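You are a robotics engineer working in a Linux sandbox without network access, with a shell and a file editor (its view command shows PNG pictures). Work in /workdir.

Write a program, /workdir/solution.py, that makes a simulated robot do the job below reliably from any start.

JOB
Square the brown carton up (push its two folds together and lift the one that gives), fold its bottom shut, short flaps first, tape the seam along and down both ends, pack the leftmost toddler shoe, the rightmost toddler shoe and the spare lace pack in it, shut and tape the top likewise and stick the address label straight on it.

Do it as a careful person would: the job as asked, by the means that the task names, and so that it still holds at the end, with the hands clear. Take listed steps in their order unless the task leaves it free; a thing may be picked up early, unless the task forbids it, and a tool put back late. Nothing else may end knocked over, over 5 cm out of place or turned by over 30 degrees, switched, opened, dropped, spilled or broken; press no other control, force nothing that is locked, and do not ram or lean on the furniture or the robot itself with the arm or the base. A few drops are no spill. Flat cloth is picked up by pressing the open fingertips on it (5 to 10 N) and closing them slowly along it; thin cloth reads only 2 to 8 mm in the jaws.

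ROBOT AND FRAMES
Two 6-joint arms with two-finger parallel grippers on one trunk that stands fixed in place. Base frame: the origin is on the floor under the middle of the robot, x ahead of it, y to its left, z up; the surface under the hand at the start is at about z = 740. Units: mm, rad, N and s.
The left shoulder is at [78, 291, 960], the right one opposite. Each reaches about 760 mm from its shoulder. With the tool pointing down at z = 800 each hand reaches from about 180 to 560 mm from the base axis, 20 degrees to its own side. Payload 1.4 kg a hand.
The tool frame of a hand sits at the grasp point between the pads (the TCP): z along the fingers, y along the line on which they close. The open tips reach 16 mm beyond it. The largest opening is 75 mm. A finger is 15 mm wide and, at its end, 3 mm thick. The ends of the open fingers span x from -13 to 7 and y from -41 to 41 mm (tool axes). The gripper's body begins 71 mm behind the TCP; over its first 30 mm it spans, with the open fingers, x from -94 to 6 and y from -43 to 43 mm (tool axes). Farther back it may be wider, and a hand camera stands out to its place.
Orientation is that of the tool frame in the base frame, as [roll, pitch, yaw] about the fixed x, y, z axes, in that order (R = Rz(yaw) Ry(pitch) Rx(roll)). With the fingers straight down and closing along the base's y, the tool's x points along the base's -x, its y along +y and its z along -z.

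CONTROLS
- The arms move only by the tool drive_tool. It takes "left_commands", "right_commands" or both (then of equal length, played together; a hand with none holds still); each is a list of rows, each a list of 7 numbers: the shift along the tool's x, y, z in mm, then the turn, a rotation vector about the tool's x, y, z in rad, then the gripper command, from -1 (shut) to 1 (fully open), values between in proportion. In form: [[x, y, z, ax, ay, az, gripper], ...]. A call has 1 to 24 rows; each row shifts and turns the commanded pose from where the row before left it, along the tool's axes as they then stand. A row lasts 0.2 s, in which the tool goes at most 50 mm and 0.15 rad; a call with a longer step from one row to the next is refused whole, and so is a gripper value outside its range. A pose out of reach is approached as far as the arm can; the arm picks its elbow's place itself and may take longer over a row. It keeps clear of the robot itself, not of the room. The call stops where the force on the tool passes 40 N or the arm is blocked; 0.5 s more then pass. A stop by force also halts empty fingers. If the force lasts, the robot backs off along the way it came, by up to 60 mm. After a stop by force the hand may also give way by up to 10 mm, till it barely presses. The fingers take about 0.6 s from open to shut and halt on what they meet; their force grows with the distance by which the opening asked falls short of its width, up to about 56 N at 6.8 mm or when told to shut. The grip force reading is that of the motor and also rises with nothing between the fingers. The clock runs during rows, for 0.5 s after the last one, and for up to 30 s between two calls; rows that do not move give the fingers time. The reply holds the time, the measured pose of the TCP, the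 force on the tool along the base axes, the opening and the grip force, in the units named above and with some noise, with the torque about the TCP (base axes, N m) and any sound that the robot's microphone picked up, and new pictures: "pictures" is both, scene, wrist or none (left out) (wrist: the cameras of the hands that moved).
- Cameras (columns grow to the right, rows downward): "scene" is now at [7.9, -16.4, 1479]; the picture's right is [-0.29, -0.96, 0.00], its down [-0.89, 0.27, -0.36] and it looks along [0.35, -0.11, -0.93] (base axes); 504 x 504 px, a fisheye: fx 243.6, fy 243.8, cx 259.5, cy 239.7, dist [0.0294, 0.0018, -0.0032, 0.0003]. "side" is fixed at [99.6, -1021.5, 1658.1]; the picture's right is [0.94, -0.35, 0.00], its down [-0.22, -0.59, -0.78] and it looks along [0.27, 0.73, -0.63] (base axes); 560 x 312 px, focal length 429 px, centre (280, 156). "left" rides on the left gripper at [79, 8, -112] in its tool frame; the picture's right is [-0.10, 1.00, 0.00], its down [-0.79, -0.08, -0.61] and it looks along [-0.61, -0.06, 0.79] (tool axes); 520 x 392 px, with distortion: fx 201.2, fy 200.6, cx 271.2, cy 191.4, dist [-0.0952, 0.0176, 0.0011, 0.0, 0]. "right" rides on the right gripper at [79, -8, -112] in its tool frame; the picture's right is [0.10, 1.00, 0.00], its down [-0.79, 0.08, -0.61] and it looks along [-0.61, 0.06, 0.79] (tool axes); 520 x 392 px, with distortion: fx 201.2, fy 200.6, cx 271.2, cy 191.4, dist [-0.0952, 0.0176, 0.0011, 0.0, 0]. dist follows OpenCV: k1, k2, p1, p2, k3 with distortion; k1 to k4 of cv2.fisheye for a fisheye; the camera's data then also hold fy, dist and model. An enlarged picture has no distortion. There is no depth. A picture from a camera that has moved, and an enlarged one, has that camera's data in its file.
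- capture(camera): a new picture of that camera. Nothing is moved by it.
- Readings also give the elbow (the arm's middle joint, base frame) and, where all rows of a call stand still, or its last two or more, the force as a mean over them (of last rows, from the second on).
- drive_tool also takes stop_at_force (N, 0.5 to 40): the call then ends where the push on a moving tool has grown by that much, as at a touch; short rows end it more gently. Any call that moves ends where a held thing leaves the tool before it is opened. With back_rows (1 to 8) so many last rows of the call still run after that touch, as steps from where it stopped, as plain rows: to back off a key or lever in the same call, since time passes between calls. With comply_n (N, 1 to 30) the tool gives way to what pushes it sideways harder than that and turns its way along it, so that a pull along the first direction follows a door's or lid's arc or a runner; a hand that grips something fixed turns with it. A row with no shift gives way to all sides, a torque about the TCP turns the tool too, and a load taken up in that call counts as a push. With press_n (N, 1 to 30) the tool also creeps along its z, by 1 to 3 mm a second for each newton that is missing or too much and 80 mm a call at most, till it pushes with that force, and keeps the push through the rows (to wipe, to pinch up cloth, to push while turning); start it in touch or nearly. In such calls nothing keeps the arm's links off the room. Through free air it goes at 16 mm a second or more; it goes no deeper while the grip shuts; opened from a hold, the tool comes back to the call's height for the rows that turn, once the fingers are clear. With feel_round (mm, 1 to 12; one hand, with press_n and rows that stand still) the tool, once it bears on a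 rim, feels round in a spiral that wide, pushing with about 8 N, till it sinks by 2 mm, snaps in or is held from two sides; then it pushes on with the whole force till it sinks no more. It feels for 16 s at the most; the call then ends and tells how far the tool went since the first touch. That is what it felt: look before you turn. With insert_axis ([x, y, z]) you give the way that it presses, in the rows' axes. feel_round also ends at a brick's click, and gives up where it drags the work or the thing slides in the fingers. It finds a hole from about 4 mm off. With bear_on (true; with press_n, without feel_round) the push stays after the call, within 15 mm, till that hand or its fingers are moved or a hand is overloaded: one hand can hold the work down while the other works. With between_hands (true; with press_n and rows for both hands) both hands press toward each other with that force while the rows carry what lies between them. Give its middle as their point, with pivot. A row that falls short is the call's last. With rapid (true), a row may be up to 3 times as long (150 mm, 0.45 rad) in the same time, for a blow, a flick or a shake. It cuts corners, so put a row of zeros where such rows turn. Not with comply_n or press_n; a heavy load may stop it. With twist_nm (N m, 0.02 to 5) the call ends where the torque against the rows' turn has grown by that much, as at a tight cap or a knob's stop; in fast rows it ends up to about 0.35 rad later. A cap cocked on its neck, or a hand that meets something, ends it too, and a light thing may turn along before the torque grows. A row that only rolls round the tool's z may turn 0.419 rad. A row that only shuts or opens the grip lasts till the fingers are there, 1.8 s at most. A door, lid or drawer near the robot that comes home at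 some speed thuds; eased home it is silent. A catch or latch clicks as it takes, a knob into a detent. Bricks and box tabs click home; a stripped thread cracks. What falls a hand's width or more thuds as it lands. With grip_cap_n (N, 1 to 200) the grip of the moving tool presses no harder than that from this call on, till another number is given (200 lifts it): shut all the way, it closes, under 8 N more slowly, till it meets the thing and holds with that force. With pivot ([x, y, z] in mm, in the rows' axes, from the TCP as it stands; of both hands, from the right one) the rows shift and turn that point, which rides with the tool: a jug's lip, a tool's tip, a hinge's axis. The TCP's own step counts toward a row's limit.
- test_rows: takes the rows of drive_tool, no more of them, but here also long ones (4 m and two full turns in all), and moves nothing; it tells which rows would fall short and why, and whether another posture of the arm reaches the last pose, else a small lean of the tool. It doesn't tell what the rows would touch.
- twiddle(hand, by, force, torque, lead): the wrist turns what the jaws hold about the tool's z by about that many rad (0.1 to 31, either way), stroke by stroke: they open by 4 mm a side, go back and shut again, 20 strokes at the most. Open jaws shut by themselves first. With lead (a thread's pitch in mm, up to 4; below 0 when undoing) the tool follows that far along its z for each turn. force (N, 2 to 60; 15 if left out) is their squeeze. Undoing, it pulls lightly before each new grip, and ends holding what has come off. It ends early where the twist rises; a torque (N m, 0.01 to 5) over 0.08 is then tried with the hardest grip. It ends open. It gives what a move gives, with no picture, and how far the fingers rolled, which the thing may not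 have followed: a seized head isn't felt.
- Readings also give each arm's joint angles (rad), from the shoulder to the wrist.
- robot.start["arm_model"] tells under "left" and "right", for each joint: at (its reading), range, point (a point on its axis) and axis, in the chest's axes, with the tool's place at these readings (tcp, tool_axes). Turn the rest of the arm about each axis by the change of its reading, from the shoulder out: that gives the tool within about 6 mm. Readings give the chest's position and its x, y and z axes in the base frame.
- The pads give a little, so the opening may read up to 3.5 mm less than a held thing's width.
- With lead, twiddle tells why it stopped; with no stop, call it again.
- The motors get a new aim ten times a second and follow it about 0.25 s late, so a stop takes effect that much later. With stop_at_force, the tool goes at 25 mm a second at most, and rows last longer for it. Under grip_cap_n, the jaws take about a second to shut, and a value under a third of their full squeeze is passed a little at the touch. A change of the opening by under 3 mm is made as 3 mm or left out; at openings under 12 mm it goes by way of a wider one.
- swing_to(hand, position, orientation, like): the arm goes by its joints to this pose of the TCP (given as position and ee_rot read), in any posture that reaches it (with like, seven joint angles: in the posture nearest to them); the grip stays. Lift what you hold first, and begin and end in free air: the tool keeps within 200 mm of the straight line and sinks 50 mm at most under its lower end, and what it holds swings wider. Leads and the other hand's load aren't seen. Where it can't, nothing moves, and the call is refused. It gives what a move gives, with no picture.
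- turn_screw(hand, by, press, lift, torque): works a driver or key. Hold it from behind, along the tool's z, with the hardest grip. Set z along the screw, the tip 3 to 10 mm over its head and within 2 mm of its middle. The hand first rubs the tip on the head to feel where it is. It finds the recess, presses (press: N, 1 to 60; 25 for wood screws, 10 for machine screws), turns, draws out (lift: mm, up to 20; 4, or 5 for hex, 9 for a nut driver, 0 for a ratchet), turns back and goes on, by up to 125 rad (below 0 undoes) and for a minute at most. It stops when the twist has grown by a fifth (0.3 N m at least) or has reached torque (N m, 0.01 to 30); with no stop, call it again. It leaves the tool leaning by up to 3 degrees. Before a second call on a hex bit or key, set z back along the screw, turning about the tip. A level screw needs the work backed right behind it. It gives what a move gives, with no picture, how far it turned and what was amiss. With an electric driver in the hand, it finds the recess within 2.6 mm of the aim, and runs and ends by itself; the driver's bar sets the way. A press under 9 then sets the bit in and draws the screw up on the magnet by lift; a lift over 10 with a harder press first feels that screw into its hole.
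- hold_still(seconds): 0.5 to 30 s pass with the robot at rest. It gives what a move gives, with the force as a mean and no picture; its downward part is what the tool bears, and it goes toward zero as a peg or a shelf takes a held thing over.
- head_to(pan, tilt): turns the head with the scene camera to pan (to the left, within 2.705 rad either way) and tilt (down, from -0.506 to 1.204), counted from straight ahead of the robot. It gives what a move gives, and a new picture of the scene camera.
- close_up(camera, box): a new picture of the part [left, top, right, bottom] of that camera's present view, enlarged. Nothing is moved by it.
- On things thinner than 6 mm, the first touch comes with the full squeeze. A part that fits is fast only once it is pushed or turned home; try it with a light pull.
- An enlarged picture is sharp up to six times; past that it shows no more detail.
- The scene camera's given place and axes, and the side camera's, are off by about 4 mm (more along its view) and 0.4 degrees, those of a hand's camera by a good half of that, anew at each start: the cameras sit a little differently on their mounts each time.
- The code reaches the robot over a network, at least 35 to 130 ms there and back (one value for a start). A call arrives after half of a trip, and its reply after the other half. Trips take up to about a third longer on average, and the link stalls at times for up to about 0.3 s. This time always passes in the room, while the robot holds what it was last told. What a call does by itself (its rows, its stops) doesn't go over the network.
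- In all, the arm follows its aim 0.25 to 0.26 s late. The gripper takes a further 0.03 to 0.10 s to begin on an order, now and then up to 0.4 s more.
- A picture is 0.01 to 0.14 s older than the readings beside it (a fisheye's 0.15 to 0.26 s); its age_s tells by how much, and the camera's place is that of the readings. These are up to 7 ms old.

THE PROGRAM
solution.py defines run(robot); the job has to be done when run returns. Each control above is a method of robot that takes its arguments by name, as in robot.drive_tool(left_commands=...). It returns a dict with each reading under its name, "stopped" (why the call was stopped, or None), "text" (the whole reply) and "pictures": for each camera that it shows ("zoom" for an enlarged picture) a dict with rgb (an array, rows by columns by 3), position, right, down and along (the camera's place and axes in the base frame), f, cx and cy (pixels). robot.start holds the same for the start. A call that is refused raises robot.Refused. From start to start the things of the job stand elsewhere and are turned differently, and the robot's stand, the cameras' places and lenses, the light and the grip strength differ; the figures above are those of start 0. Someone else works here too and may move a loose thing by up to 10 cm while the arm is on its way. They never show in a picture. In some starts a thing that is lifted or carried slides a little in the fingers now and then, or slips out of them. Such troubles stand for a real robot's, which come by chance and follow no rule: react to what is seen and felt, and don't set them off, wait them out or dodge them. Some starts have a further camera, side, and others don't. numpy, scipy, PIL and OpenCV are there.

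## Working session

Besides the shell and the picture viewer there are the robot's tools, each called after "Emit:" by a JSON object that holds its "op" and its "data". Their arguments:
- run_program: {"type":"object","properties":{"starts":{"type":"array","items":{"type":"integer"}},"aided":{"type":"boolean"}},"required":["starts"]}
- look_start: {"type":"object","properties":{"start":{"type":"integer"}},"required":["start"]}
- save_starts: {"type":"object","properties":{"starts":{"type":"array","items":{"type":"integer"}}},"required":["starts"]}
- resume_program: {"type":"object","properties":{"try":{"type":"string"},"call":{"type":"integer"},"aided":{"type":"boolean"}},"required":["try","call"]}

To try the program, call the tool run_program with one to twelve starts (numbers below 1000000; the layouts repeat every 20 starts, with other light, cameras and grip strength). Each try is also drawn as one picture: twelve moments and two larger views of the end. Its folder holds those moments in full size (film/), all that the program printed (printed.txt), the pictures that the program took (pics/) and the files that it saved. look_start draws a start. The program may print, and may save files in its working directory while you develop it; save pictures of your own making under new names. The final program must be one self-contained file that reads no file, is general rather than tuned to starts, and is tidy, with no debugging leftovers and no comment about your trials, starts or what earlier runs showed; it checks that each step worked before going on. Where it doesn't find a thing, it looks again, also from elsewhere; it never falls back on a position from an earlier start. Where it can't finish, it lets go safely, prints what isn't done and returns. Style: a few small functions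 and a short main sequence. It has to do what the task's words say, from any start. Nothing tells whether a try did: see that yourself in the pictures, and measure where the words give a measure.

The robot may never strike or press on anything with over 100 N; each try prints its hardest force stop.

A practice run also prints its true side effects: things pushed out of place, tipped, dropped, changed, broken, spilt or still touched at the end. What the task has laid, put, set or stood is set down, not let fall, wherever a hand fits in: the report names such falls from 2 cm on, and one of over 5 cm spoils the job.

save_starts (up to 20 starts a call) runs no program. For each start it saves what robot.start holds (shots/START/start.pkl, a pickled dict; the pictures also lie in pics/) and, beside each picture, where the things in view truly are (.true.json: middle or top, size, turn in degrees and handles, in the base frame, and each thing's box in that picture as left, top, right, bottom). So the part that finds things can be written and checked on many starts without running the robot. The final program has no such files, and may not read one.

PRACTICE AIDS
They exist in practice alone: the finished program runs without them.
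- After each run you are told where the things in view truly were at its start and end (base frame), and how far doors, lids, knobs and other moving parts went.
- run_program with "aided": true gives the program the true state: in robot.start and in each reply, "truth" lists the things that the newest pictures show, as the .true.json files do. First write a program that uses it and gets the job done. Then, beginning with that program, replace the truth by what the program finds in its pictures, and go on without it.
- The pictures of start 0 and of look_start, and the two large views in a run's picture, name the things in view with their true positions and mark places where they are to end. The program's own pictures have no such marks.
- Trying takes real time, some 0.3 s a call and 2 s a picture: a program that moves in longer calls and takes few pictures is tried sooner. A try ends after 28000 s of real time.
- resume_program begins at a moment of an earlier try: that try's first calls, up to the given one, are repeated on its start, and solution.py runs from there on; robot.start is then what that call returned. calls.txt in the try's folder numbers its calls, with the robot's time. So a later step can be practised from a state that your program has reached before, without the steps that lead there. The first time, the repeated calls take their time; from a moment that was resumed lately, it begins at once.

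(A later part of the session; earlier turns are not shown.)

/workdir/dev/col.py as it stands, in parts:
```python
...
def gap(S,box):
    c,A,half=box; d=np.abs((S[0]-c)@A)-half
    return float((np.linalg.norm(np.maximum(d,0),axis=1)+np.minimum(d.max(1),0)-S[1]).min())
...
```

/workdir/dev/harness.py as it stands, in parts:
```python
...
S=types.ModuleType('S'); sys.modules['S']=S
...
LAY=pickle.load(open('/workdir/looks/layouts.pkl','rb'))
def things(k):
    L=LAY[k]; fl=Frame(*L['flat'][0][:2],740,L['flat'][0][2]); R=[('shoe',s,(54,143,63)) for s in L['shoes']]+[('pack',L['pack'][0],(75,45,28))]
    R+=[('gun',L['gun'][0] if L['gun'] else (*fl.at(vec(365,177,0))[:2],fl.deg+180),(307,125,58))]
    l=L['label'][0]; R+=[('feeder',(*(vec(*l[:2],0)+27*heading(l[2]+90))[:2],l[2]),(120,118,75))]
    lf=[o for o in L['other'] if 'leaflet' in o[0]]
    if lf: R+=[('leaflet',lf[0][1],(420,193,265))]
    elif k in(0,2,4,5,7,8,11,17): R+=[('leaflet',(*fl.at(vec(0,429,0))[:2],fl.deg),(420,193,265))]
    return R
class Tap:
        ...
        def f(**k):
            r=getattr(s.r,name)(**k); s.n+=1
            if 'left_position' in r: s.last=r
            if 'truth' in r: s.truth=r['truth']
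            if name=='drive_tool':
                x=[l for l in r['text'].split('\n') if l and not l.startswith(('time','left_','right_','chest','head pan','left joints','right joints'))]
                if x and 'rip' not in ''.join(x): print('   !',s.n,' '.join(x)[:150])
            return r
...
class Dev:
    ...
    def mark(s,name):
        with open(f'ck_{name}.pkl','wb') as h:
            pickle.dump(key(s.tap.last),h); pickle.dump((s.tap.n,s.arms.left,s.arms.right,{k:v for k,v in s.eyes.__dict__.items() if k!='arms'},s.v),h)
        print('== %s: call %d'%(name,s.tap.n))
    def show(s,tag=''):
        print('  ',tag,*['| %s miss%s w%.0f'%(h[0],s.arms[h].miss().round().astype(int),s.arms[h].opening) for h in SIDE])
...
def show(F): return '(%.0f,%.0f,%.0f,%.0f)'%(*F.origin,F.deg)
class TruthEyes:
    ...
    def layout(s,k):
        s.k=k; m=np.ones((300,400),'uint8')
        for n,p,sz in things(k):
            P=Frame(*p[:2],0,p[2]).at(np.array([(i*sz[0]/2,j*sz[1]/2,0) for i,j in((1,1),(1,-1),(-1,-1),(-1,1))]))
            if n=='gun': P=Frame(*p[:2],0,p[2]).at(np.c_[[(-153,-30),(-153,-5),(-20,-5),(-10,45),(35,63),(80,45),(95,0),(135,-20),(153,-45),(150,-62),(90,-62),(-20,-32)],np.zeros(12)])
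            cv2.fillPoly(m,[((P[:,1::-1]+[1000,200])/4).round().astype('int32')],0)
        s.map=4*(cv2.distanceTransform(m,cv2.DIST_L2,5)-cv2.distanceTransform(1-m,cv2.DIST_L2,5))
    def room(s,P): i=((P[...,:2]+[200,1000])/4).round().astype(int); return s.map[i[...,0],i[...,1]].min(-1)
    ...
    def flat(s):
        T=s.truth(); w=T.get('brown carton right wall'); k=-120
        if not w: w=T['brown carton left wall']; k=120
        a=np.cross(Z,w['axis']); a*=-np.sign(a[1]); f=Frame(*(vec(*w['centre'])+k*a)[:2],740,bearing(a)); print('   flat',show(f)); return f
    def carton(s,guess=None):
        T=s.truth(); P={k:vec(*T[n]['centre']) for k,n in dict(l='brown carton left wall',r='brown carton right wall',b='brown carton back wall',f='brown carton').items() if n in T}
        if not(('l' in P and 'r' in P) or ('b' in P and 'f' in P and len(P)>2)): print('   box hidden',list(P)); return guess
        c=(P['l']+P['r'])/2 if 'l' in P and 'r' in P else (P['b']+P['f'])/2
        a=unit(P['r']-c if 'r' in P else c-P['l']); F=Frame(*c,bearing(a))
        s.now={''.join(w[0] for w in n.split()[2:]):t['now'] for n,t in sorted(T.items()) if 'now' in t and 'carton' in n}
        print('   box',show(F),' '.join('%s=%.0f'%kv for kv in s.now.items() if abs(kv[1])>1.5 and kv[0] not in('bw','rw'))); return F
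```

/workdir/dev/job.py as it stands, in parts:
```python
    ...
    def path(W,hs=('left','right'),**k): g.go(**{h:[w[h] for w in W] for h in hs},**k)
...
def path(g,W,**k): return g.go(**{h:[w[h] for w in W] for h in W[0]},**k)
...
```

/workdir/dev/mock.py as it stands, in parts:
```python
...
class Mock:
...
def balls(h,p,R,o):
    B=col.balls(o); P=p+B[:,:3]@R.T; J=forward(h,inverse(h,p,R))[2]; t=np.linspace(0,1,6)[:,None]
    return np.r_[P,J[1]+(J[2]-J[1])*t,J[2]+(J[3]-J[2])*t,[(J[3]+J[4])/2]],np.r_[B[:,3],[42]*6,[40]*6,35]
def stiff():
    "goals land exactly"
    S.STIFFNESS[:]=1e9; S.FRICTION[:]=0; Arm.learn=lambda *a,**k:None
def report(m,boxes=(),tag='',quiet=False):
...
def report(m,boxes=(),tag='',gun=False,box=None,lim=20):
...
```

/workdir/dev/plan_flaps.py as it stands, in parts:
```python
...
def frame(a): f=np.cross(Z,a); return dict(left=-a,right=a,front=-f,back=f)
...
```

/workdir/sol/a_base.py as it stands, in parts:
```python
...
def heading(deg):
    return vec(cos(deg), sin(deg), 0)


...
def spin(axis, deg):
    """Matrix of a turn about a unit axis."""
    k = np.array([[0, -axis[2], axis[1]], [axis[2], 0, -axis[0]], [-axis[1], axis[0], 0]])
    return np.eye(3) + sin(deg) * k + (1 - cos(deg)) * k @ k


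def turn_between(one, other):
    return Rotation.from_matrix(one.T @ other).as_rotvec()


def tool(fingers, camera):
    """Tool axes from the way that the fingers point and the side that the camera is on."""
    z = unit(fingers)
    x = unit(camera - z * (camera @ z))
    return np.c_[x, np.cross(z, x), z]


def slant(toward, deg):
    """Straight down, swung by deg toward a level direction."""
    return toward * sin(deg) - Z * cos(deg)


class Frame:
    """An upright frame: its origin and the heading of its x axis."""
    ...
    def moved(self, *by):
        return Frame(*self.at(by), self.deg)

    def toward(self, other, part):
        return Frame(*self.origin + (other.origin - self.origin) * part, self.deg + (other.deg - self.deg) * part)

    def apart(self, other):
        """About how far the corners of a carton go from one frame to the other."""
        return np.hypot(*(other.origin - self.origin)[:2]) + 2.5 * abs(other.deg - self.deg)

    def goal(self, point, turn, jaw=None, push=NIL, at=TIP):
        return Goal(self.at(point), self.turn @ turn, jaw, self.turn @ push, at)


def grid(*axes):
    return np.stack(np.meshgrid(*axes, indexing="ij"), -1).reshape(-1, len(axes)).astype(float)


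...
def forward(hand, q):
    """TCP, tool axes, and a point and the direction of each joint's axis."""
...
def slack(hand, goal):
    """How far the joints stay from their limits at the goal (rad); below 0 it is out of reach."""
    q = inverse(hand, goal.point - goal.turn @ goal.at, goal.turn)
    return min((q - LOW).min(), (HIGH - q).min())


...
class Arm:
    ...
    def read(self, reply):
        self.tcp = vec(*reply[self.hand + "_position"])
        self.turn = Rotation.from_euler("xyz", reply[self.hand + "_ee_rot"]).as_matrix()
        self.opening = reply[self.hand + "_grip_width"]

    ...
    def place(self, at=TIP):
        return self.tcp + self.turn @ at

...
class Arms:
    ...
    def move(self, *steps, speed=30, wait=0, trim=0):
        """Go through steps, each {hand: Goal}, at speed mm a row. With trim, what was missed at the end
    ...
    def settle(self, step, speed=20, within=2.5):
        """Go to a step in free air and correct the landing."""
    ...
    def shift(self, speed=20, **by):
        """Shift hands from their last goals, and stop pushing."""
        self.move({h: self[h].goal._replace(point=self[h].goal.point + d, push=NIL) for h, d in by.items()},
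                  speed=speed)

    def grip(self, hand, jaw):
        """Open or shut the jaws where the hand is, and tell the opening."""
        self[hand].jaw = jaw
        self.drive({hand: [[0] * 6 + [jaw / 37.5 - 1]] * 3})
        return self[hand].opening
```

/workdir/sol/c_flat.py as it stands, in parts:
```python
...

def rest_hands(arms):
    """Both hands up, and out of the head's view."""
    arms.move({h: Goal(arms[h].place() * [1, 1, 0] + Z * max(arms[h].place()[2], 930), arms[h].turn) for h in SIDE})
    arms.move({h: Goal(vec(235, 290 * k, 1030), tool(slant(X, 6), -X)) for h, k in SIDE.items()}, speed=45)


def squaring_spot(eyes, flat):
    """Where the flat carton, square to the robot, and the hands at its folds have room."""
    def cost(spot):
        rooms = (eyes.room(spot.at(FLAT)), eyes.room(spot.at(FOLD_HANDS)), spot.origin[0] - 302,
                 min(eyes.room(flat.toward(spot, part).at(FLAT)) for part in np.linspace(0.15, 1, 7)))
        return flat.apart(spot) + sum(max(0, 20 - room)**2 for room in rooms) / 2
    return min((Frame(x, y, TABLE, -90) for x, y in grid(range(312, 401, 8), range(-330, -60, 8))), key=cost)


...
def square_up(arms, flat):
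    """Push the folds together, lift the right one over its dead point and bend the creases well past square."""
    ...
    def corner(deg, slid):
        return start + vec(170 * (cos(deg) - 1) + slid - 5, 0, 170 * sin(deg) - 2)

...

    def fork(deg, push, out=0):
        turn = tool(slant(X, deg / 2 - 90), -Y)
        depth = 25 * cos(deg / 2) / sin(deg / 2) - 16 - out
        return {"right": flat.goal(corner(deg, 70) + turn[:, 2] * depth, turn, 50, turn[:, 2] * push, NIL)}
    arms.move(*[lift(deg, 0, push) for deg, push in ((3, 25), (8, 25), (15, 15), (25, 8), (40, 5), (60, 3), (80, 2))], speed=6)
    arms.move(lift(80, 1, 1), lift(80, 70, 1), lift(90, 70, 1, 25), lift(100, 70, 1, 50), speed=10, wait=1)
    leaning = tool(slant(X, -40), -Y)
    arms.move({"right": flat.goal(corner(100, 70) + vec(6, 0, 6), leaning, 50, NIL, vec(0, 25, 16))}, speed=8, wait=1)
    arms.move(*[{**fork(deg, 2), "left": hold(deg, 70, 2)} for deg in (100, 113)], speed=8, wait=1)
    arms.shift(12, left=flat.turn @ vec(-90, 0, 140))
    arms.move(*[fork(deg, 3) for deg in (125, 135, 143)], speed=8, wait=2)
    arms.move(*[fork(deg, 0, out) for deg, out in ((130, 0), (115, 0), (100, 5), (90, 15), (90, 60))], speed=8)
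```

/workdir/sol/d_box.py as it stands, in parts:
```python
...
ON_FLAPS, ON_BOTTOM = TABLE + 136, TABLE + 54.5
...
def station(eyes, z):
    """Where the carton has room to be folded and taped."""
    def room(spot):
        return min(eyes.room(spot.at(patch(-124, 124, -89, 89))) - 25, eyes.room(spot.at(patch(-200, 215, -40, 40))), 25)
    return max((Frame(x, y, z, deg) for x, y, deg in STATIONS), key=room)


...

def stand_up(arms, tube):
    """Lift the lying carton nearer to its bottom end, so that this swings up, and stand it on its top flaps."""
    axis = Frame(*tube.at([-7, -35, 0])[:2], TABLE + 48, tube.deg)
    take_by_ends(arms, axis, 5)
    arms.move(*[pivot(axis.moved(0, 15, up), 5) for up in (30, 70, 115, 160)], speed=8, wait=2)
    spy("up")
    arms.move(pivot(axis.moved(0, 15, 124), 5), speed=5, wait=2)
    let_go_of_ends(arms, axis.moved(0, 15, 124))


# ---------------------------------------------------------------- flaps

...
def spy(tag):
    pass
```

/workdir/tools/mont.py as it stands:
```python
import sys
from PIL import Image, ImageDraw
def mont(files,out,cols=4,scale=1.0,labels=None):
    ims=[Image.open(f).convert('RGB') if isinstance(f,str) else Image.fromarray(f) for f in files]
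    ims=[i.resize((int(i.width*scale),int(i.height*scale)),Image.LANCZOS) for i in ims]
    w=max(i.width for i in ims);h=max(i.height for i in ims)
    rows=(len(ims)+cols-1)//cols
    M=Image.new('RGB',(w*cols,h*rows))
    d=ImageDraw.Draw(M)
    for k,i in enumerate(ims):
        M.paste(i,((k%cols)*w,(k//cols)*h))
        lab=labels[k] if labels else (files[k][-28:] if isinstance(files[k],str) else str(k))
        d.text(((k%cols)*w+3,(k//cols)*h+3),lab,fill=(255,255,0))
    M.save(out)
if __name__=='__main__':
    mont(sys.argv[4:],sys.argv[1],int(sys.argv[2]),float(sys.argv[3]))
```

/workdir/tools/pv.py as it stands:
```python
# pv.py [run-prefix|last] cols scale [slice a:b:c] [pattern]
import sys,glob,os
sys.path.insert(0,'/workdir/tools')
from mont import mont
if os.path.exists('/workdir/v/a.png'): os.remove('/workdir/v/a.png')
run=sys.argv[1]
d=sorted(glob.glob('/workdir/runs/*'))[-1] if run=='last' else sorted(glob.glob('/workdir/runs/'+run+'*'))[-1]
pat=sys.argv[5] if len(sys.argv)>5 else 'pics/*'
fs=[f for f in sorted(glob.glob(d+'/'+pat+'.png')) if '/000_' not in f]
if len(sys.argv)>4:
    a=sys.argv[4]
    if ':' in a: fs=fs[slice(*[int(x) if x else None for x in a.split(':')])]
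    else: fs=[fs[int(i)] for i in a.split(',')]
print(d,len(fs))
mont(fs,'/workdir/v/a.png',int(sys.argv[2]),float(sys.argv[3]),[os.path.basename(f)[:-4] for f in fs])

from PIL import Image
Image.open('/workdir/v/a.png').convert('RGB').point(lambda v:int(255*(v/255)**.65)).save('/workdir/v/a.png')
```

View /workdir/start0/pics/000_side.png

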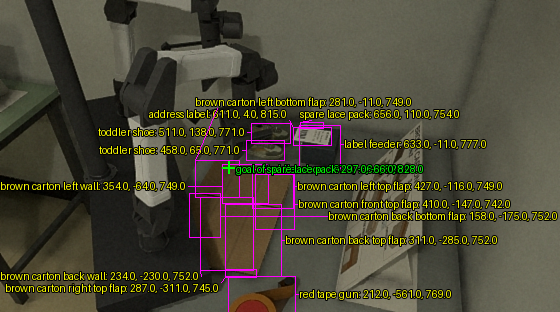

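View /workdir/start0/pics/000_scene.png

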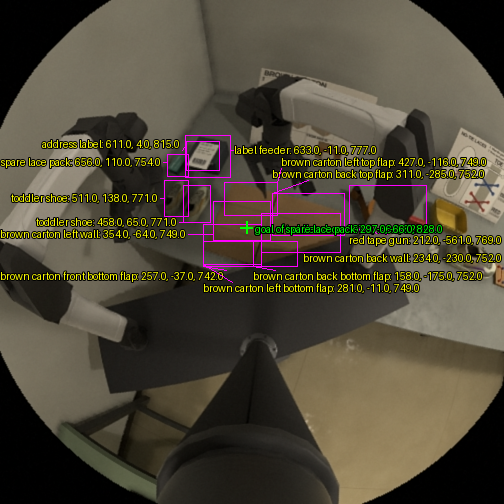

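```bash
cd /workdir; python3 tools/pv.py 055 3 0.6 0,3,4,6,8,11 'film/*'; python3 tools/layouts.py; cat dev/col.py; sed -n 1,200p dev/job.py | grep -n "def " 
```

```text
/workdir/runs/055_start8 6
0 flat (283,-161,-126) shoes (511,138,-123) (458,65,-129) pack (656,110,-42) label (611,4,-126) gun (212,-561,54)
1 flat (402,-198,-148) shoes (593,121,-120) (548,36,-142) pack (519,246,-28) label (738,28,-142) gun (324,-558,39)
2 flat (222,-242,-143) shoes (526,-23,-140) (455,-77,-146) pack (412,104,46) label (584,-180,-143) gun (37,-604,37)
3 flat (386,-126,-102) shoes (570,231,-128) (501,129,-113) pack (434,261,-31) label (673,30,-102) gun (242,-484,49)
4 flat (310,-191,-145) shoes (625,13,-142) (551,-38,-148) pack (563,138,-80) label (675,-147,-145) gun (107,-543,35)
5 flat (248,-276,-139) shoes (539,-40,-136) (471,-98,-142) pack (561,63,-48) label (605,-194,-139) gun 
6 flat (305,-214,-107) shoes (585,53,-135) (472,11,-118) pack (477,171,84) label (614,-145,-96) gun (155,-615,50)
7 flat (319,-196,-135) shoes (590,62,-132) (527,-2,-138) pack (679,78,140) label (669,-86,-135) gun (187,-582,45)
8 flat (280,-267,-149) shoes (606,-82,-146) (529,-128,-152) pack (454,-3,-85) label (647,-244,-149) gun (59,-609,31)
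9 flat (284,-134,-142) shoes (691,-25,-150) (583,-84,-173) pack (580,84,-132) label (711,-232,-180) gun (248,-510,21)
10 flat (357,-88,-102) shoes (574,270,-112) (498,157,-126) pack (444,300,-126) label (642,90,-144) gun (353,-396,38)
11 flat (296,-233,-147) shoes (616,-38,-144) (541,-87,-150) pack (526,75,-131) label (661,-199,-147) gun (84,-580,33)
12 flat (426,-199,-149) shoes (754,61,-154) (647,-16,-147) pack (623,146,-81) label (765,-127,-135) gun (231,-458,11)
13 flat (418,-58,-75) shoes (363,347,-113) (344,223,-93) pack (221,252,59) label (562,134,-97) gun (488,-441,75)
14 flat (386,-109,-96) shoes (419,314,-83) (484,159,-104) pack (309,202,-87) label (638,111,-89) gun (483,-478,83)
15 flat (336,-125,-110) shoes (592,221,-146) (578,85,-137) pack (460,154,-67) label (691,-72,-101) gun (303,-511,50)
16 flat (373,-184,-109) shoes (535,156,-134) (468,67,-128) pack (369,140,39) label (669,-21,-131) gun (196,-548,38)
17 flat (449,-133,-103) shoes (548,229,-100) (527,142,-106) pack (382,179,-106) label (692,143,-103) gun 
18 flat (383,-72,-80) shoes (492,310,-106) (450,218,-104) pack (360,388,-94) label (642,225,-120) gun (500,-429,108)
19 flat (437,-128,-120) shoes (498,277,-106) (561,121,-113) pack (371,143,-107) label (729,63,-98) gun (417,-491,63)
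[('label feeder', (633.0, -11.0, -126.0), [120.0, 118.0, 75.0], [740.0, 815.0]), ('carton leaflet', (632.0, -411.0, -126.0), [420.0, 193.0, 265.0], [740.0, 1005.0])]
[('carton leaflet', (621.0, -360.0, -130.0), [420.0, 193.0, 265.0], [740.0, 1005.0])]
from rig import *
def balls(o=0):
    B=[]
    for z,x,r in((13,-3,3),(5,2,4),(5,-12,4),(-10,0,6),(-10,-25,6),(-30,-3,9),(-30,-25,9),(-30,-43,9),(-55,-7,13),(-55,-35,13),(-55,-62,13)):
        B+=[(x,s*min(o/2+r*.7,43-r),z,r) for s in(1,-1)]
    B+=[(x,y,-86,15) for x in(-9,-32,-56,-79) for y in(-28,0,28)]
    B+=[(x,y,z,6) for x in(0,-44,-88) for y in(-38,38) for z in(-77,-96)]
    B+=[(-44,0,-125,32),(-44,0,-166,38),(79,0,-114,22),(45,0,-120,8),(15,0,-125,8)]
    return np.array(B,float)
def spheres(h,p,R,o=0,arm=True):
    B=balls(o); P=p+B[:,:3]@R.T; r=B[:,3]; q=ik(h,p,R)
    if arm and q is not None:
        J=fk(h,q,True)[2]; t=np.linspace(0,1,6)[:,None]
        P=np.r_[P,J[1]+(J[2]-J[1])*t,J[2]+(J[3]-J[2])*t,[(J[3]+J[4])/2]]; r=np.r_[r,[42]*6,[40]*6,35]
    return P,r
def gap(S,box):
    c,A,half=box; d=np.abs((S[0]-c)@A)-half
    return float((np.linalg.norm(np.maximum(d,0),axis=1)+np.minimum(d.max(1),0)-S[1]).min())
def apart(S,T): return float((np.linalg.norm(S[0][:,None]-T[0],axis=2)-S[1][:,None]-T[1]).min())
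def flapbox(c,a,side,ang):
    "flap on top of a standing carton with wall centre c; side: outward unit vector"
    short=abs(side@a)>.7; H=c+side*(120 if short else 85)+Z*(46.6 if short else 51); k=np.radians(ang)
    d=Z*np.cos(k)-side*np.sin(k); n=side*np.cos(k)+Z*np.sin(k)
    return H+d*43+n*1.75,np.c_[d,n,np.cross(d,n)],V(43,1.75,82 if short else 118)
def wallbox(c,a,side):
    short=abs(side@a)>.7
    return c+side*(121.75 if short else 86.75),np.c_[Z,side,np.cross(Z,side)],V(46.6 if short else 51,1.75,88 if short else 123)
PLATE=(V(45,0,835),np.eye(3),V(115,430,25))
def gun_spheres(roller,G):
    B=np.array([(x,-17.5,0,14) for x in range(-145,-20,25)]+[(35+30*np.cos(t),10+30*np.sin(t),0,30) for t in np.arange(6)*1.047]+[(100,-35,0,26),(141,-50,15,12),(141,-50,-15,12)],float)
    return roller+(B[:,:3]-V(141,-50,0))@G.T,B[:,3]
def join(*S): return np.concatenate([s[0] for s in S]),np.concatenate([s[1] for s in S])
MAST=(np.array([(-35,0,z) for z in range(860,1450,40)],float),np.full(15,20.))
3:def box(g,pic=True):
12:def square(g):
22:    def corner(th,sh): k=np.radians(th); return pr+a*(170*(np.cos(k)-1)+sh-5)+Z*(170*np.sin(k)-2)
23:    def lean(d): return tool(-Z*np.cos(np.radians(d))+a*np.sin(np.radians(d)),x=-u)
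24:    def stop(F,th,sh): R=lean(np.clip(th-60,37,52)); return pushed('left',pl+a*sh+16*(Rl[:,2]-R[:,2])+Z*(6 if sh else 0),R,a*F-Z*(0 if sh else 2))
25:    def at(F,th,sh,o=0):
28:    def fork(F,th,sh,out=0):
30:    def path(W,hs=('left','right'),**k): g.go(**{h:[w[h] for w in W] for h in hs},**k)
40:def pivot(g,C,a,F,half=123.5,pitch=15):
47:def path(g,W,**k): return g.go(**{h:[w[h] for w in W] for h in W[0]},**k)
48:def turn1(g,to,a2,F=5):
58:def standing(g):
60:def short_pose(c,a,ang,r=62,out=0):
66:def shorts(g):
73:def pinch_long(g,h,c,a,out=25,along=55):
75:    def at(deg,r): t=np.radians(deg); d=Z*np.cos(t)-f*np.sin(t); return c-f*86.75+Z*51+d*r-a*k*along
79:def one_short(h,c,a,ang,r=62,out=0,off=-25):
83:def front(g):
90:def pinch(g,c,a,n):
93:def unpinch(g,c,a,n):
96:def pad_push(g,c,a):
98:    def at(A,F,r=70):
104:def fold(g,c,a,n,top=135,hold=None,stay=False,start=-20):
106:    def P(A): return par if n!='right' else np.array(par)+(V(25,5,10,0)-par)*np.clip((A-30)/55,0,1)
108:    def at(A,F=1):
115:def seam_hold(c,a,A,F,along=60,jaw=56,pitch=40):
123:def fold2(g,c,a,n,angs,hold=None,start=-20,back=True):
125:    def P(A):
130:    def at(A,F=1):
141:def longs(g,c,a):
142:    def at(A,F,up=0):
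154:def hold_pose(c,a,along,up,F,pitch=16,jaw=70):
157:def force(g,h):
161:def both(g,c,a,P,angs,F,end='bottom',r=68,start=-18,cap=8,back=True):
162:    def at(A,F,up=0,out=0):
174:def side_hold(c,a,up,F,x=-95,y=62):
177:def seam_down(g,c,a):
180:def tape(g,c,a):
```

View /workdir/v/a.png

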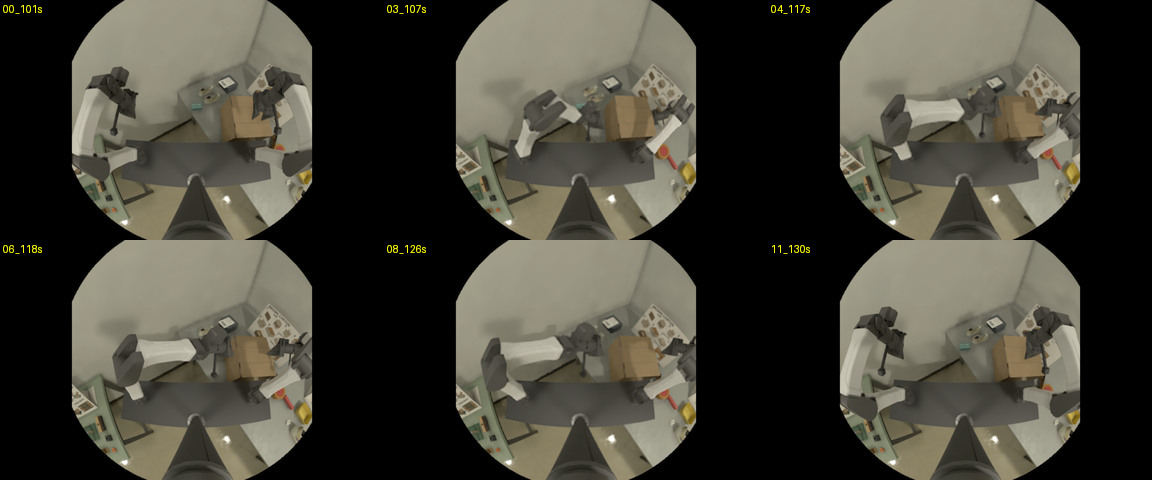

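```bash
cd /workdir; cat runs/056_start8/solution.py; cat runs/056_start8/printed.txt | head -40; cat runs/055_start8/printed.txt | head -20
```

```text
import sys; sys.path.insert(0,'/workdir/dev')
from harness import *
def run(robot):
    d=Dev(robot); arms,eyes=d.arms,d.eyes
    flat=Frame(311,-321,740,-89)
    g=lambda up,F:{'left':flat.goal(vec(-170,0,8+up),tool(slant(X,25),-X),0,-F*Z)}
    arms.move(g(60,0),speed=45); arms.move(g(0,0),g(0,18),speed=8)
    p=flat.at(vec(60,20,11)); h='right'
    A=[('roll%d'%a,tool(slant(Y,a),-X),X) for a in(0,20,30,40,52)]+[('pitch%d'%a,tool(slant(X,a),-X),Y) for a in(-20,25)]+[('pitchY%d'%a,tool(slant(Y,a),-Y),X) for a in(30,40,50)]
    for name,R,e in A:
        G=lambda up,N,D:{h:Goal(p+up*Z,R,0,D*e-N*Z)}
        arms.move(G(40,0,0)); arms.move(G(0,0,0),G(0,6,0),speed=8,wait=1); out=[]
        for k in(1,-1,1):
            a=arms[h].place(); arms.move(G(0,6,6*k),speed=4,wait=2); F=arms[h].goal.push+arms[h].strain(); out+=['%.2f (%.1fN, %dmm)'%(F@e/-F[2],-F[2],(arms[h].place()-a)@e)]
        print(name,*out); arms.move(G(0,0,0),G(40,0,0),speed=15)
resumed runs/052_start8/ck_laid.pkl
roll0 0.54 (9.0N, 12mm) -0.55 (8.8N, -21mm) 0.46 (9.1N, 27mm)
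roll20 0.55 (6.4N, 19mm) -0.34 (4.2N, -50mm) 0.55 (6.2N, 50mm)
roll30 0.57 (5.7N, 19mm) -0.38 (3.6N, -46mm) 0.51 (5.4N, 49mm)
roll40 0.50 (5.1N, 19mm) -0.37 (3.9N, -44mm) 0.58 (4.9N, 42mm)
roll52 0.30 (4.6N, 21mm) -0.12 (3.0N, -50mm) 0.29 (4.4N, 50mm)
pitch-20 0.49 (6.1N, 11mm) -0.61 (6.5N, -22mm) 0.46 (6.2N, 23mm)
   ! 77 right hand out of reach, approached as far as the arm can: row 10 (row 10: the arm would meet the robot's body; short by 6.0 mm and 0.017 rad)
Traceback (most recent call last):
  File "solution.py", line 12, in run
    arms.move(G(40,0,0)); arms.move(G(0,0,0),G(0,6,0),speed=8,wait=1); out=[]
                          ~~~~~~~~~^^^^^^^^^^^^^^^^^^^^^^^^^^^^^^^^^^
  File "/workdir/sol/a_base.py", line 284, in move
    self.drive(rows)
    ~~~~~~~~~~^^^^^^
  File "/workdir/sol/a_base.py", line 260, in drive
    raise Trouble(reply["stopped"] or "an arm fell short")
S.Trouble: an arm fell short
resumed runs/052_start8/ck_square.pkl
   box (307,-315,826,-90) lw=78
   up | l miss[  4  18 -23] w0 | r miss[  3 -20  -8] w0
   box (308,-346,826,-91) lw=78
   box (308,-346,826,-91) lw=78
== stand: call 64
```

```bash
cd /workdir
cat > tools/t_pinch.py <<'E'
import sys; sys.path.insert(0,'/workdir/dev')
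from mock import *
def grasp(tube,al,be,ga=0,d=70,depth=25):
    u=vec(0,cos(be),-sin(be)); R=spin(Y,ga)@tool(u*cos(al)+X*sin(al),u)
    return tube.goal(vec(-102+d,-51,86)-u*(86-depth),R,50,NIL,NIL)
def score(g):
    s=slack('left',g); B=balls('left',g.point,g.turn,60)
    return s*100, col.apart(B,col.MAST)-40, col.gap((B[0][:-13],B[1][:-13]),col.PLATE)-29
for k in range(20):
    e=TruthEyes(None); e.layout(k); f=Frame(*LAY[k]['flat'][0][:2],740,LAY[k]['flat'][0][2]); s=squaring_spot(e,f); t=s.moved(-5,0,86)
    o=[]
    for al,be,ga in((50,0,0),(50,15,0),(60,15,0),(60,15,10),(65,20,10)):
        o+=['%4d%4d%4d |'%score(grasp(t,al,be,ga))]
    print('%2d'%k,show(s),*o)
E
python3 tools/t_pinch.py
```

```text
 0 (312,-234,740,-90)   16  -3 -21 |   59   0   4 |   44  15   4 |   75  16   7 |   79  27  15 |
 1 (376,-218,740,-90)   13  43 -21 |   54  47  19 |   41  64  19 |   70  64  23 |   76  75  37 |
 2 (312,-298,740,-90)   36  -4 -21 |   76   1   4 |   60  13   4 |   75  12   7 |   82  23  15 |
 3 (320,-130,740,-90)  -15   5 -21 |   37  12   7 |   20  34   6 |   43  31   9 |   42  49  17 |
 4 (320,-234,740,-90)   16   2 -21 |   59   5   7 |   44  21   6 |   74  22   9 |   79  33  17 |
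 5 (312,-330,740,-90)   47  -4 -21 |   81   0   4 |   69  11   4 |   76  11   7 |   83  21  15 |
 6 (312,-234,740,-90)   16  -3 -21 |   59   0   4 |   44  15   4 |   75  16   7 |   79  27  15 |
 7 (320,-202,740,-90)    7   1 -21 |   52   6   7 |   36  25   6 |   68  24   9 |   72  36  17 |
 8 (320,-322,740,-90)   44   0 -21 |   80   4   7 |   66  17   6 |   75  16   9 |   82  26  17 |
 9 (320,-138,740,-90)  -13   5 -21 |   38  12   7 |   22  33   6 |   47  30   9 |   45  47  17 |
10 (320,-74,740,-90)  -37  22 -21 |   24  28   7 |    8  50   6 |   21  49   9 |   21  55  17 |
11 (320,-290,740,-90)   34   1 -21 |   73   5   7 |   58  18   6 |   75  17   9 |   82  29  17 |
12 (384,-162,740,-90)   -2  58 -21 |   42  62  22 |   29  82  22 |   61  81  26 |   62  93  39 |
13 (328,-130,740,-90)  -15  13 -21 |   36  20   8 |   20  42   7 |   44  39  11 |   43  56  19 |
14 (320,-170,740,-90)   -2   7 -21 |   45  12   7 |   29  32   6 |   60  30   9 |   58  45  17 |
15 (320,-122,740,-90)  -18   6 -21 |   35  13   7 |   18  36   6 |   40  33   9 |   39  50  17 |
16 (320,-194,740,-90)    4   2 -21 |   50   7   7 |   34  27   6 |   67  25   9 |   69  37  17 |
17 (392,-202,740,-90)    9  57 -21 |   51  61  24 |   38  78  25 |   68  78  29 |   75  89  43 |
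18 (312,-114,740,-90)  -21   0 -21 |   34   6   4 |   17  31   4 |   37  27   7 |   36  45  15 |
19 (400,-154,740,-90)   -4  71 -21 |   41  76  26 |   28  96  26 |   60  94  30 |   61 107  47 |
```

```bash
cd /workdir; python3 - <<'E'
import re
s=open('sol/d_box.py').read()
a=s.index('def stand_up'); b=s.index('# ---------------------------------------------------------------- flaps')
s=s[:a]+'''def stand_up(arms, tube, spot):
    """Take the lying carton by its upper bottom flap, turn its bottom up and stand it on the spot."""
    def hold(frame, tipped, flare, up, back=0, jaw=0):
        tip, inward = spin(X, -tipped), vec(0, cos(flare), -sin(flare))
        point = vec(-35, -51, 86) - (Y if jaw else inward) * 61 - inward * back
        height = TABLE + 136 * sin(tipped) + 88 * cos(tipped) + up
        return {"left": Frame(*frame.origin[:2], height, frame.deg).goal(
            tip @ point, tip @ tool(inward * cos(60) + X * sin(60), inward), jaw, NIL, NIL)}
    arms.move(hold(tube, 0, 30, 50, 55, 75), speed=45)
    arms.settle(hold(tube, 0, 30, -22, 50, 75))
    spy("before")
    arms.move(hold(tube, 0, 30, -4, 0, 75), speed=8, trim=3)
    spy("at")
    arms.move(hold(tube, 0, 30, -10), speed=8, wait=3)
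    print("pinch", arms.left.opening)
    spy("shut")
    arms.left.load = NIL, 1.1
    clear = tube.moved(0, 25, 0)
    arms.move(*[hold(clear, tipped, 12 + tipped / 20, 20) for tipped in (18, 30, 45, 60, 75, 90)], speed=15)
    spy("up")
    arms.move(*[hold(clear.toward(spot, part), 90, 16, 25) for part in (0.3, 0.6, 1)], speed=20)
    spy("over")
    arms.left.load = NIL, 0
    arms.move(hold(spot, 90, 16, -6), speed=6, wait=1)
    spy("down")
    arms.grip("left", 50)
    arms.shift(15, left=70 * Z)


'''+s[b:]
open('sol/d_box.py','w').write(s)
E
cat > tools/t_pinch.py <<'E'
import sys; sys.path.insert(0,'/workdir/dev')
from mock import *
_p=S.posture; worst={}
def post(h,g,*a):
    q=_p(h,g,*a); worst[h]=max(worst.get(h,0),round(np.degrees(np.linalg.norm(turn_between(g.turn,forward(h,q)[1]))))); return q
S.posture=post
stiff(); S.print=lambda *a,**k:None
for k in map(int,sys.argv[1:]):
    m=Mock(); arms=Arms(m); e=TruthEyes(None); e.layout(k); f=Frame(*LAY[k]['flat'][0][:2],740,LAY[k]['flat'][0][2]); rest_hands(arms); s=squaring_spot(e,f); m.log=[]; b=station(e,ON_FLAPS); worst.clear()
    stand_up(arms,s.moved(-5,0,86),b); report(m,things(k),'%d %s %s %s'%(k,show(s),show(b),worst),lim=45)
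E
python3 tools/t_pinch.py 0 2 5 8 10 13 18 19
```

```text
0 (312,-234,740,-90) (405,-150,876,-38) {'left': 4} hands 11@4 ql 20@5 qr 20@0 mast -9@0 plate 13@2
2 (312,-298,740,-90) (370,-255,876,-55) {'left': 13} hands -44@4 ql 20@4 qr 20@0 mast -6@0 plate 13@2
5 (312,-330,740,-90) (370,-255,876,-55) {'left': 19} hands -62@1 ql 20@4 qr 20@0 mast -7@1 plate 13@2
8 (320,-322,740,-90) (385,-235,876,-52) {'left': 19} hands -52@1 ql 20@4 qr 20@0 mast -2@1 plate 15@2
10 (320,-74,740,-90) (455,-105,876,-38) {'left': 0} ql 29@1 qr 20@0 mast 7@0 plate 14@2
13 (328,-130,740,-90) (455,-105,876,-38) {'left': 0} ql 31@0 qr 20@0 mast 10@0 plate 16@2
18 (312,-114,740,-90) (405,-150,876,-38) {'left': 0} ql 30@0 qr 20@0 mast 2@1 plate 13@2
19 (400,-154,740,-90) (440,-140,876,-42) {'left': 11} ql 20@5 qr 20@0
```

```bash
cd /workdir; cat > tools/t_spot.py <<'E'
import sys; sys.path.insert(0,'/workdir/dev')
from mock import *
for k in range(20):
    e=TruthEyes(None); e.layout(k); f=Frame(*LAY[k]['flat'][0][:2],740,LAY[k]['flat'][0][2]); o=[]
    def rooms(spot): return (e.room(spot.at(FLAT)), e.room(spot.at(FOLD_HANDS)), min(e.room(f.toward(spot, part).at(FLAT)) for part in np.linspace(0.15, 1, 7)))
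    for x0,psi in((312,-90),(336,-90),(352,-90),(336,-100),(345,-110)):
        s=min((Frame(x,y,740,psi) for x,y in grid(range(x0,401,8),range(-370,-60,8))),key=lambda s:f.apart(s)+sum(max(0,20-r)**2 for r in rooms(s))/2)
        o+=['%d,%d:%4d%4d%4d |'%(*s.origin[:2],*rooms(s))]
    print('%2d'%k,*o)
E
python3 tools/t_spot.py
```

```text
 0 312,-234:  24   4  24 | 336,-242:  11  -8  11 | 352,-218:  12 -25  12 | 336,-218:  36 -25  36 | 393,-218:  11 -19  11 |
 1 376,-218:  31  24  19 | 376,-218:  31  24  19 | 376,-218:  31  24  19 | 336,-186:  35  17  23 | 345,-242:   8  -5   5 |
 2 312,-298: -16  -5 -19 | 392,-66: -26  -4 -28 | 392,-66: -26  -4 -28 | 400,-66: -28   4 -28 | 393,-114: -26  16 -28 |
 3 320,-130:  37  20  24 | 336,-122:  24   8  23 | 352,-138:  33  -8  26 | 336,-178:   5  -4   5 | 353,-170:   8 -11   8 |
 4 312,-202:  44  70  16 | 336,-250:  19  56  16 | 352,-242:  16  56   8 | 336,-250:  23  25  16 | 353,-266:  14 -21  14 |
 5 312,-330:   5   8  -5 | 336,-338: -17  -8 -17 | 352,-122: -26  85 -28 | 336,-330: -11 -25 -11 | 345,-338:   4 -28   4 |
 6 312,-234:  16   4  16 | 336,-242:   4 -17   4 | 352,-234:  -4 -26  -4 | 336,-234:  12 -25  12 | 353,-218:  16 -25  12 |
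 7 312,-202:  28  65  19 | 336,-226:  25  41  16 | 352,-242:  25  25  16 | 336,-274:  20   4  20 | 345,-290:   4 -14   4 |
 8 312,-322:  23  36  12 | 336,-322:  11  12  -4 | 352,-322:   4  -8 -11 | 336,-338:  -4  -4  -4 | 345,-346:  -5 -23  -5 |
 9 312,-138:  92  76  28 | 336,-138:  68  77  20 | 352,-138:  52  80  16 | 336,-138:  47  79  16 | 345,-122:  19  33   4 |
10 312,-74:  19  21  11 | 336,-82:  14   8   8 | 352,-90:  11  -8   8 | 336,-82:  12 -22   8 | 369,-74:  11 -26   8 |
11 312,-274:  40  65  14 | 336,-290:  14  55   5 | 352,-290:   5  44  -4 | 336,-298:  11  14   8 | 345,-314:   5 -25   5 |
12 384,-162:  20  59  17 | 384,-162:  20  59  17 | 384,-162:  20  59  17 | 400,-178:  28  35  16 | 385,-162:  23  28  17 |
13 312,-138:  16  20  16 | 336,-130:  16  12  14 | 368,-130:  12  12  12 | 336,-130:  19  16  12 | 345,-114:  40  -4  -4 |
14 312,-170:  16  16  16 | 336,-170:  12   8  12 | 352,-170:   8   4   8 | 336,-162:  11   8  11 | 345,-170:  30  17  14 |
15 320,-122:  28  21  28 | 336,-170:  44  17  44 | 352,-186:  28   8  28 | 368,-186:  16   4  16 | 345,-170:  12  -5  12 |
16 312,-194:  11 -14   4 | 336,-186:  -5 -19  -5 | 352,-186: -16 -21 -16 | 336,-186:   8 -28   8 | 361,-178:  16 -25  11 |
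17 392,-202:  30  19  30 | 392,-202:  30  19  30 | 392,-202:  30  19  30 | 400,-202:  19  21  19 | 393,-194:  55  21  45 |
18 312,-114:  24   8 -14 | 336,-74:  11 -20  -5 | 352,-66:   4 -28  -4 | 336,-114:  19   8 -17 | 345,-122:  29  20 -19 |
19 400,-154:  16  -4  -4 | 400,-154:  16  -4  -4 | 400,-154:  16  -4  -4 | 352,-178:   4   8   4 | 345,-162:   5   4  -4 |
```

```bash
cd /workdir; cat > /tmp/a.py <<'E'
import sys; sys.path.insert(0,'/workdir/dev')
from mock import *
def grasp(tube,al,be,ga,back,d=67):
    u=vec(0,cos(be),-sin(be)); R=spin(Y,ga)@tool(u*cos(al)+X*sin(al),u)
    return tube.goal(vec(-102+d,-112-back,86),R,50,NIL,NIL)
def score(g):
    s=slack('left',g); B=balls('left',g.point,g.turn,75)
    return s*100, col.apart(B,col.MAST), col.gap((B[0][:-13],B[1][:-13]),col.PLATE)
for al in(55,62,70):
  for be,ga in((20,0),(30,0),(40,0),(20,10),(30,10),(40,10),(20,20),(30,20)):
    print(al,be,ga,*[np.min([score(grasp(Frame(308,y,826,-90),al,be,ga,back)) for y in(-74,-234,-330)],0).round() for back in(0,38)])
E
python3 /tmp/a.py
```

```text
55 20 0 [20. 43. 18.] [21. 16. 10.]
55 30 0 [24. 49. 20.] [24. 26. 12.]
55 40 0 [28. 57. 20.] [28. 35. 15.]
55 20 10 [28. 44. 19.] [29. 18.  9.]
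55 30 10 [35. 48. 19.] [35. 23. 11.]
55 40 10 [42. 57. 19.] [42. 34. 14.]
55 20 20 [39. 43. 19.] [41. 17.  8.]
55 30 20 [48. 49. 18.] [49. 26. 10.]
62 20 0 [ 7. 52. 18.] [ 9. 27. 10.]
62 30 0 [16. 58. 20.] [15. 33. 12.]
62 40 0 [20. 65. 20.] [19. 42. 15.]
62 20 10 [21. 52. 19.] [21. 28.  9.]
62 30 10 [27. 57. 19.] [26. 34. 11.]
62 40 10 [33. 64. 19.] [32. 42. 15.]
62 20 20 [32. 51. 18.] [32. 27.  9.]
62 30 20 [40. 56. 19.] [40. 34. 11.]
70 20 0 [-11.  64.  18.] [-12.  40.  10.]
70 30 0 [10. 70. 20.] [ 8. 45. 12.]
70 40 0 [13. 75. 20.] [10. 51. 16.]
70 20 10 [15. 64. 18.] [13. 40. 10.]
70 30 10 [19. 68. 19.] [17. 45. 12.]
70 40 10 [24. 74. 19.] [22. 52. 16.]
70 20 20 [26. 63. 18.] [24. 41.  9.]
70 30 20 [32. 67. 19.] [31. 45. 11.]
```

```bash
cd /workdir; python3 - <<'E'
s=open('sol/c_flat.py').read()
a=s.index('def rest_hands'); b=s.index('def squaring_spot')
s=s[:a]+'''def at_rest(hand, swing=0):
    out = heading(swing)
    return Goal(SHOULDER[hand] + 175 * out + 70 * Z, tool(slant(out, 10), -out))


def rest_hands(arms, swing=-65):
    """Both hands up, and out of the head's view."""
    arms.move({h: Goal(arms[h].place() * [1, 1, 0] + Z * max(arms[h].place()[2], 930), arms[h].turn) for h in SIDE})
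    arms.move({"left": at_rest("left"), "right": at_rest("right", swing)}, speed=45)


'''+s[b:]
open('sol/c_flat.py','w').write(s)
s=open('sol/d_box.py').read()
s=s.replace("inward * cos(60) + X * sin(60)","inward * cos(65) + X * sin(65)")
s=s.replace("hold(tube, 0, 30, 50, 55, 75)","hold(tube, 0, 35, 55, 30, 62)").replace("hold(tube, 0, 30, -22, 50, 75)","hold(tube, 0, 35, -18, 36, 62)").replace("hold(tube, 0, 30, -4, 0, 75)","hold(tube, 0, 35, 2, -3, 62)").replace("hold(tube, 0, 30, -10)","hold(tube, 0, 35, -5)")
open('sol/d_box.py','w').write(s)
E
sed -i 's/; return q$/; (worst[h]>4 and V and slack(h,g)<.03) and print("  ",g.point.round(),inverse(h,g.point-g.turn@g.at,g.turn).round(2)); return q/; s/^_p=S.posture; worst={}/_p=S.posture; worst={}; V=1; np.set_printoptions(precision=2)/' tools/t_pinch.py; python3 tools/t_pinch.py 0 2 5 8 10 19
```

```text
0 (312,-234,740,-90) (405,-150,876,-38) {'left': 0} ql 28@5 qr 20@0 mast 17@1 plate 22@2
   [ 440. -258. 1005.] [ 0.8   1.21  0.24  0.74  0.77 -0.16]
2 (312,-298,740,-90) (370,-255,876,-55) {'left': 8} hands -10@0 ql 20@4 qr 20@0 mast 15@1 plate 22@2
   [ 408. -290. 1047.] [ 0.92  1.12  0.24  0.73  0.98 -0.3 ]
   [ 440. -290. 1005.] [ 0.84  1.22  0.24  0.7   0.8  -0.13]
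   [ 442. -251. 1011.] [ 0.82  1.19  0.24  0.66  0.95 -0.02]
5 (312,-330,740,-90) (370,-255,876,-55) {'left': 14} hands -37@0 ql 20@4 qr 20@0 mast 14@1 plate 22@2
   [ 416. -282. 1047.] [ 0.9   1.12  0.24  0.74  0.97 -0.31]
   [ 448. -282. 1005.] [ 0.82  1.22  0.24  0.71  0.79 -0.14]
   [ 451. -238. 1011.] [ 0.8   1.18  0.24  0.67  0.94 -0.03]
8 (320,-322,740,-90) (385,-235,876,-52) {'left': 14} hands -26@1 ql 20@4 qr 20@0 mast 19@1 plate 22@1
10 (320,-74,740,-90) (455,-105,876,-38) {'left': 0} ql 26@1 qr 20@0 mast 34@1 plate 22@1
   [ 528. -114. 1005.] [ 0.51  1.18  0.24  1.02  0.56 -0.47]
19 (400,-154,740,-90) (440,-140,876,-42) {'left': 7} ql 20@5 qr 20@0
```

```bash
cd /workdir; python3 - <<'E'
s=open('sol/c_flat.py').read()
s=s.replace('''    def fork(deg, push, out=0):''','''    def fork(deg, push, slid=70, out=0):''').replace("corner(deg, 70) + turn[:, 2] * depth","corner(deg, slid) + turn[:, 2] * depth")
s=s.replace('''    arms.move(*[fork(deg, 3) for deg in (125, 135, 143)], speed=8, wait=2)
    arms.move(*[fork(deg, 0, out) for''','''    slid = 70 - np.clip(-270 - flat.origin[1], 0, 60)
    arms.move(fork(125, 3), fork(135, 3), fork(144, 4), fork(144, 4, slid), speed=8, wait=2)
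    arms.move(*[fork(deg, 0, slid, out) for''')
open('sol/c_flat.py','w').write(s)
s=open('sol/d_box.py').read()
s=s.replace('''    arms.move(*[hold(clear, tipped, 12 + tipped / 20, 20) for tipped in (18, 30, 45, 60, 75, 90)], speed=15)
    spy("up")
    arms.move(*[hold(clear.toward(spot, part), 90, 16, 25) for part in (0.3, 0.6, 1)], speed=20)
''','''    arms.move(*[hold(clear, tipped, 16, 20) for tipped in (18, 30)], speed=15)
    spy("up")
    arms.move(*[hold(clear.toward(spot, part), tipped, 18, 22)
                for tipped, part in ((45, 0), (60, 0.1), (75, 0.3), (90, 0.6), (90, 1))], speed=15)
''').replace("hold(spot, 90, 16, -6)","hold(spot, 90, 18, -6)")
open('sol/d_box.py','w').write(s)
E
sed -i 's/stand_up(arms,s.moved(-5,0,86),b)/stand_up(arms,s.moved(-5-np.clip(-270-s.origin[1],0,60),0,86),b)/' tools/t_pinch.py; python3 tools/t_pinch.py 0 2 5 8 10 19
cat > solution.py <<'E'
import sys; sys.path.insert(0,'/workdir/dev')
from harness import *
def run(robot):
    d=Dev(robot); arms,eyes=d.arms,d.eyes
    def spy(tag):
        d.show(tag); eyes.carton(); d.tap.capture(camera='left')
    S.spy=spy
    square_up(arms,eyes.flat()); rest_hands(arms); d.mark('square')
    spot=station(eyes,ON_FLAPS); print(show(spot))
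    stand_up(arms,eyes.carton(),spot); rest_hands(arms); eyes.carton(); d.mark('stand')
E
```

```text
0 (312,-234,740,-90) (405,-150,876,-38) {'left': 0} ql 31@0 qr 20@0 mast 17@1 plate 22@2
2 (312,-298,740,-90) (370,-255,876,-55) {'left': 0} hands 15@0 ql 31@0 qr 20@0 mast 16@1 plate 22@2
5 (312,-330,740,-90) (370,-255,876,-55) {'left': 0} hands 15@0 ql 31@0 qr 20@0 mast 16@1 plate 22@2
8 (320,-322,740,-90) (385,-235,876,-52) {'left': 0} hands 18@0 ql 31@0 qr 20@0 mast 22@1 plate 22@1
10 (320,-74,740,-90) (455,-105,876,-38) {'left': 0} ql 26@1 qr 20@0 mast 34@1 plate 22@1
19 (400,-154,740,-90) (440,-140,876,-42) {'left': 0} ql 32@0 qr 20@0
```

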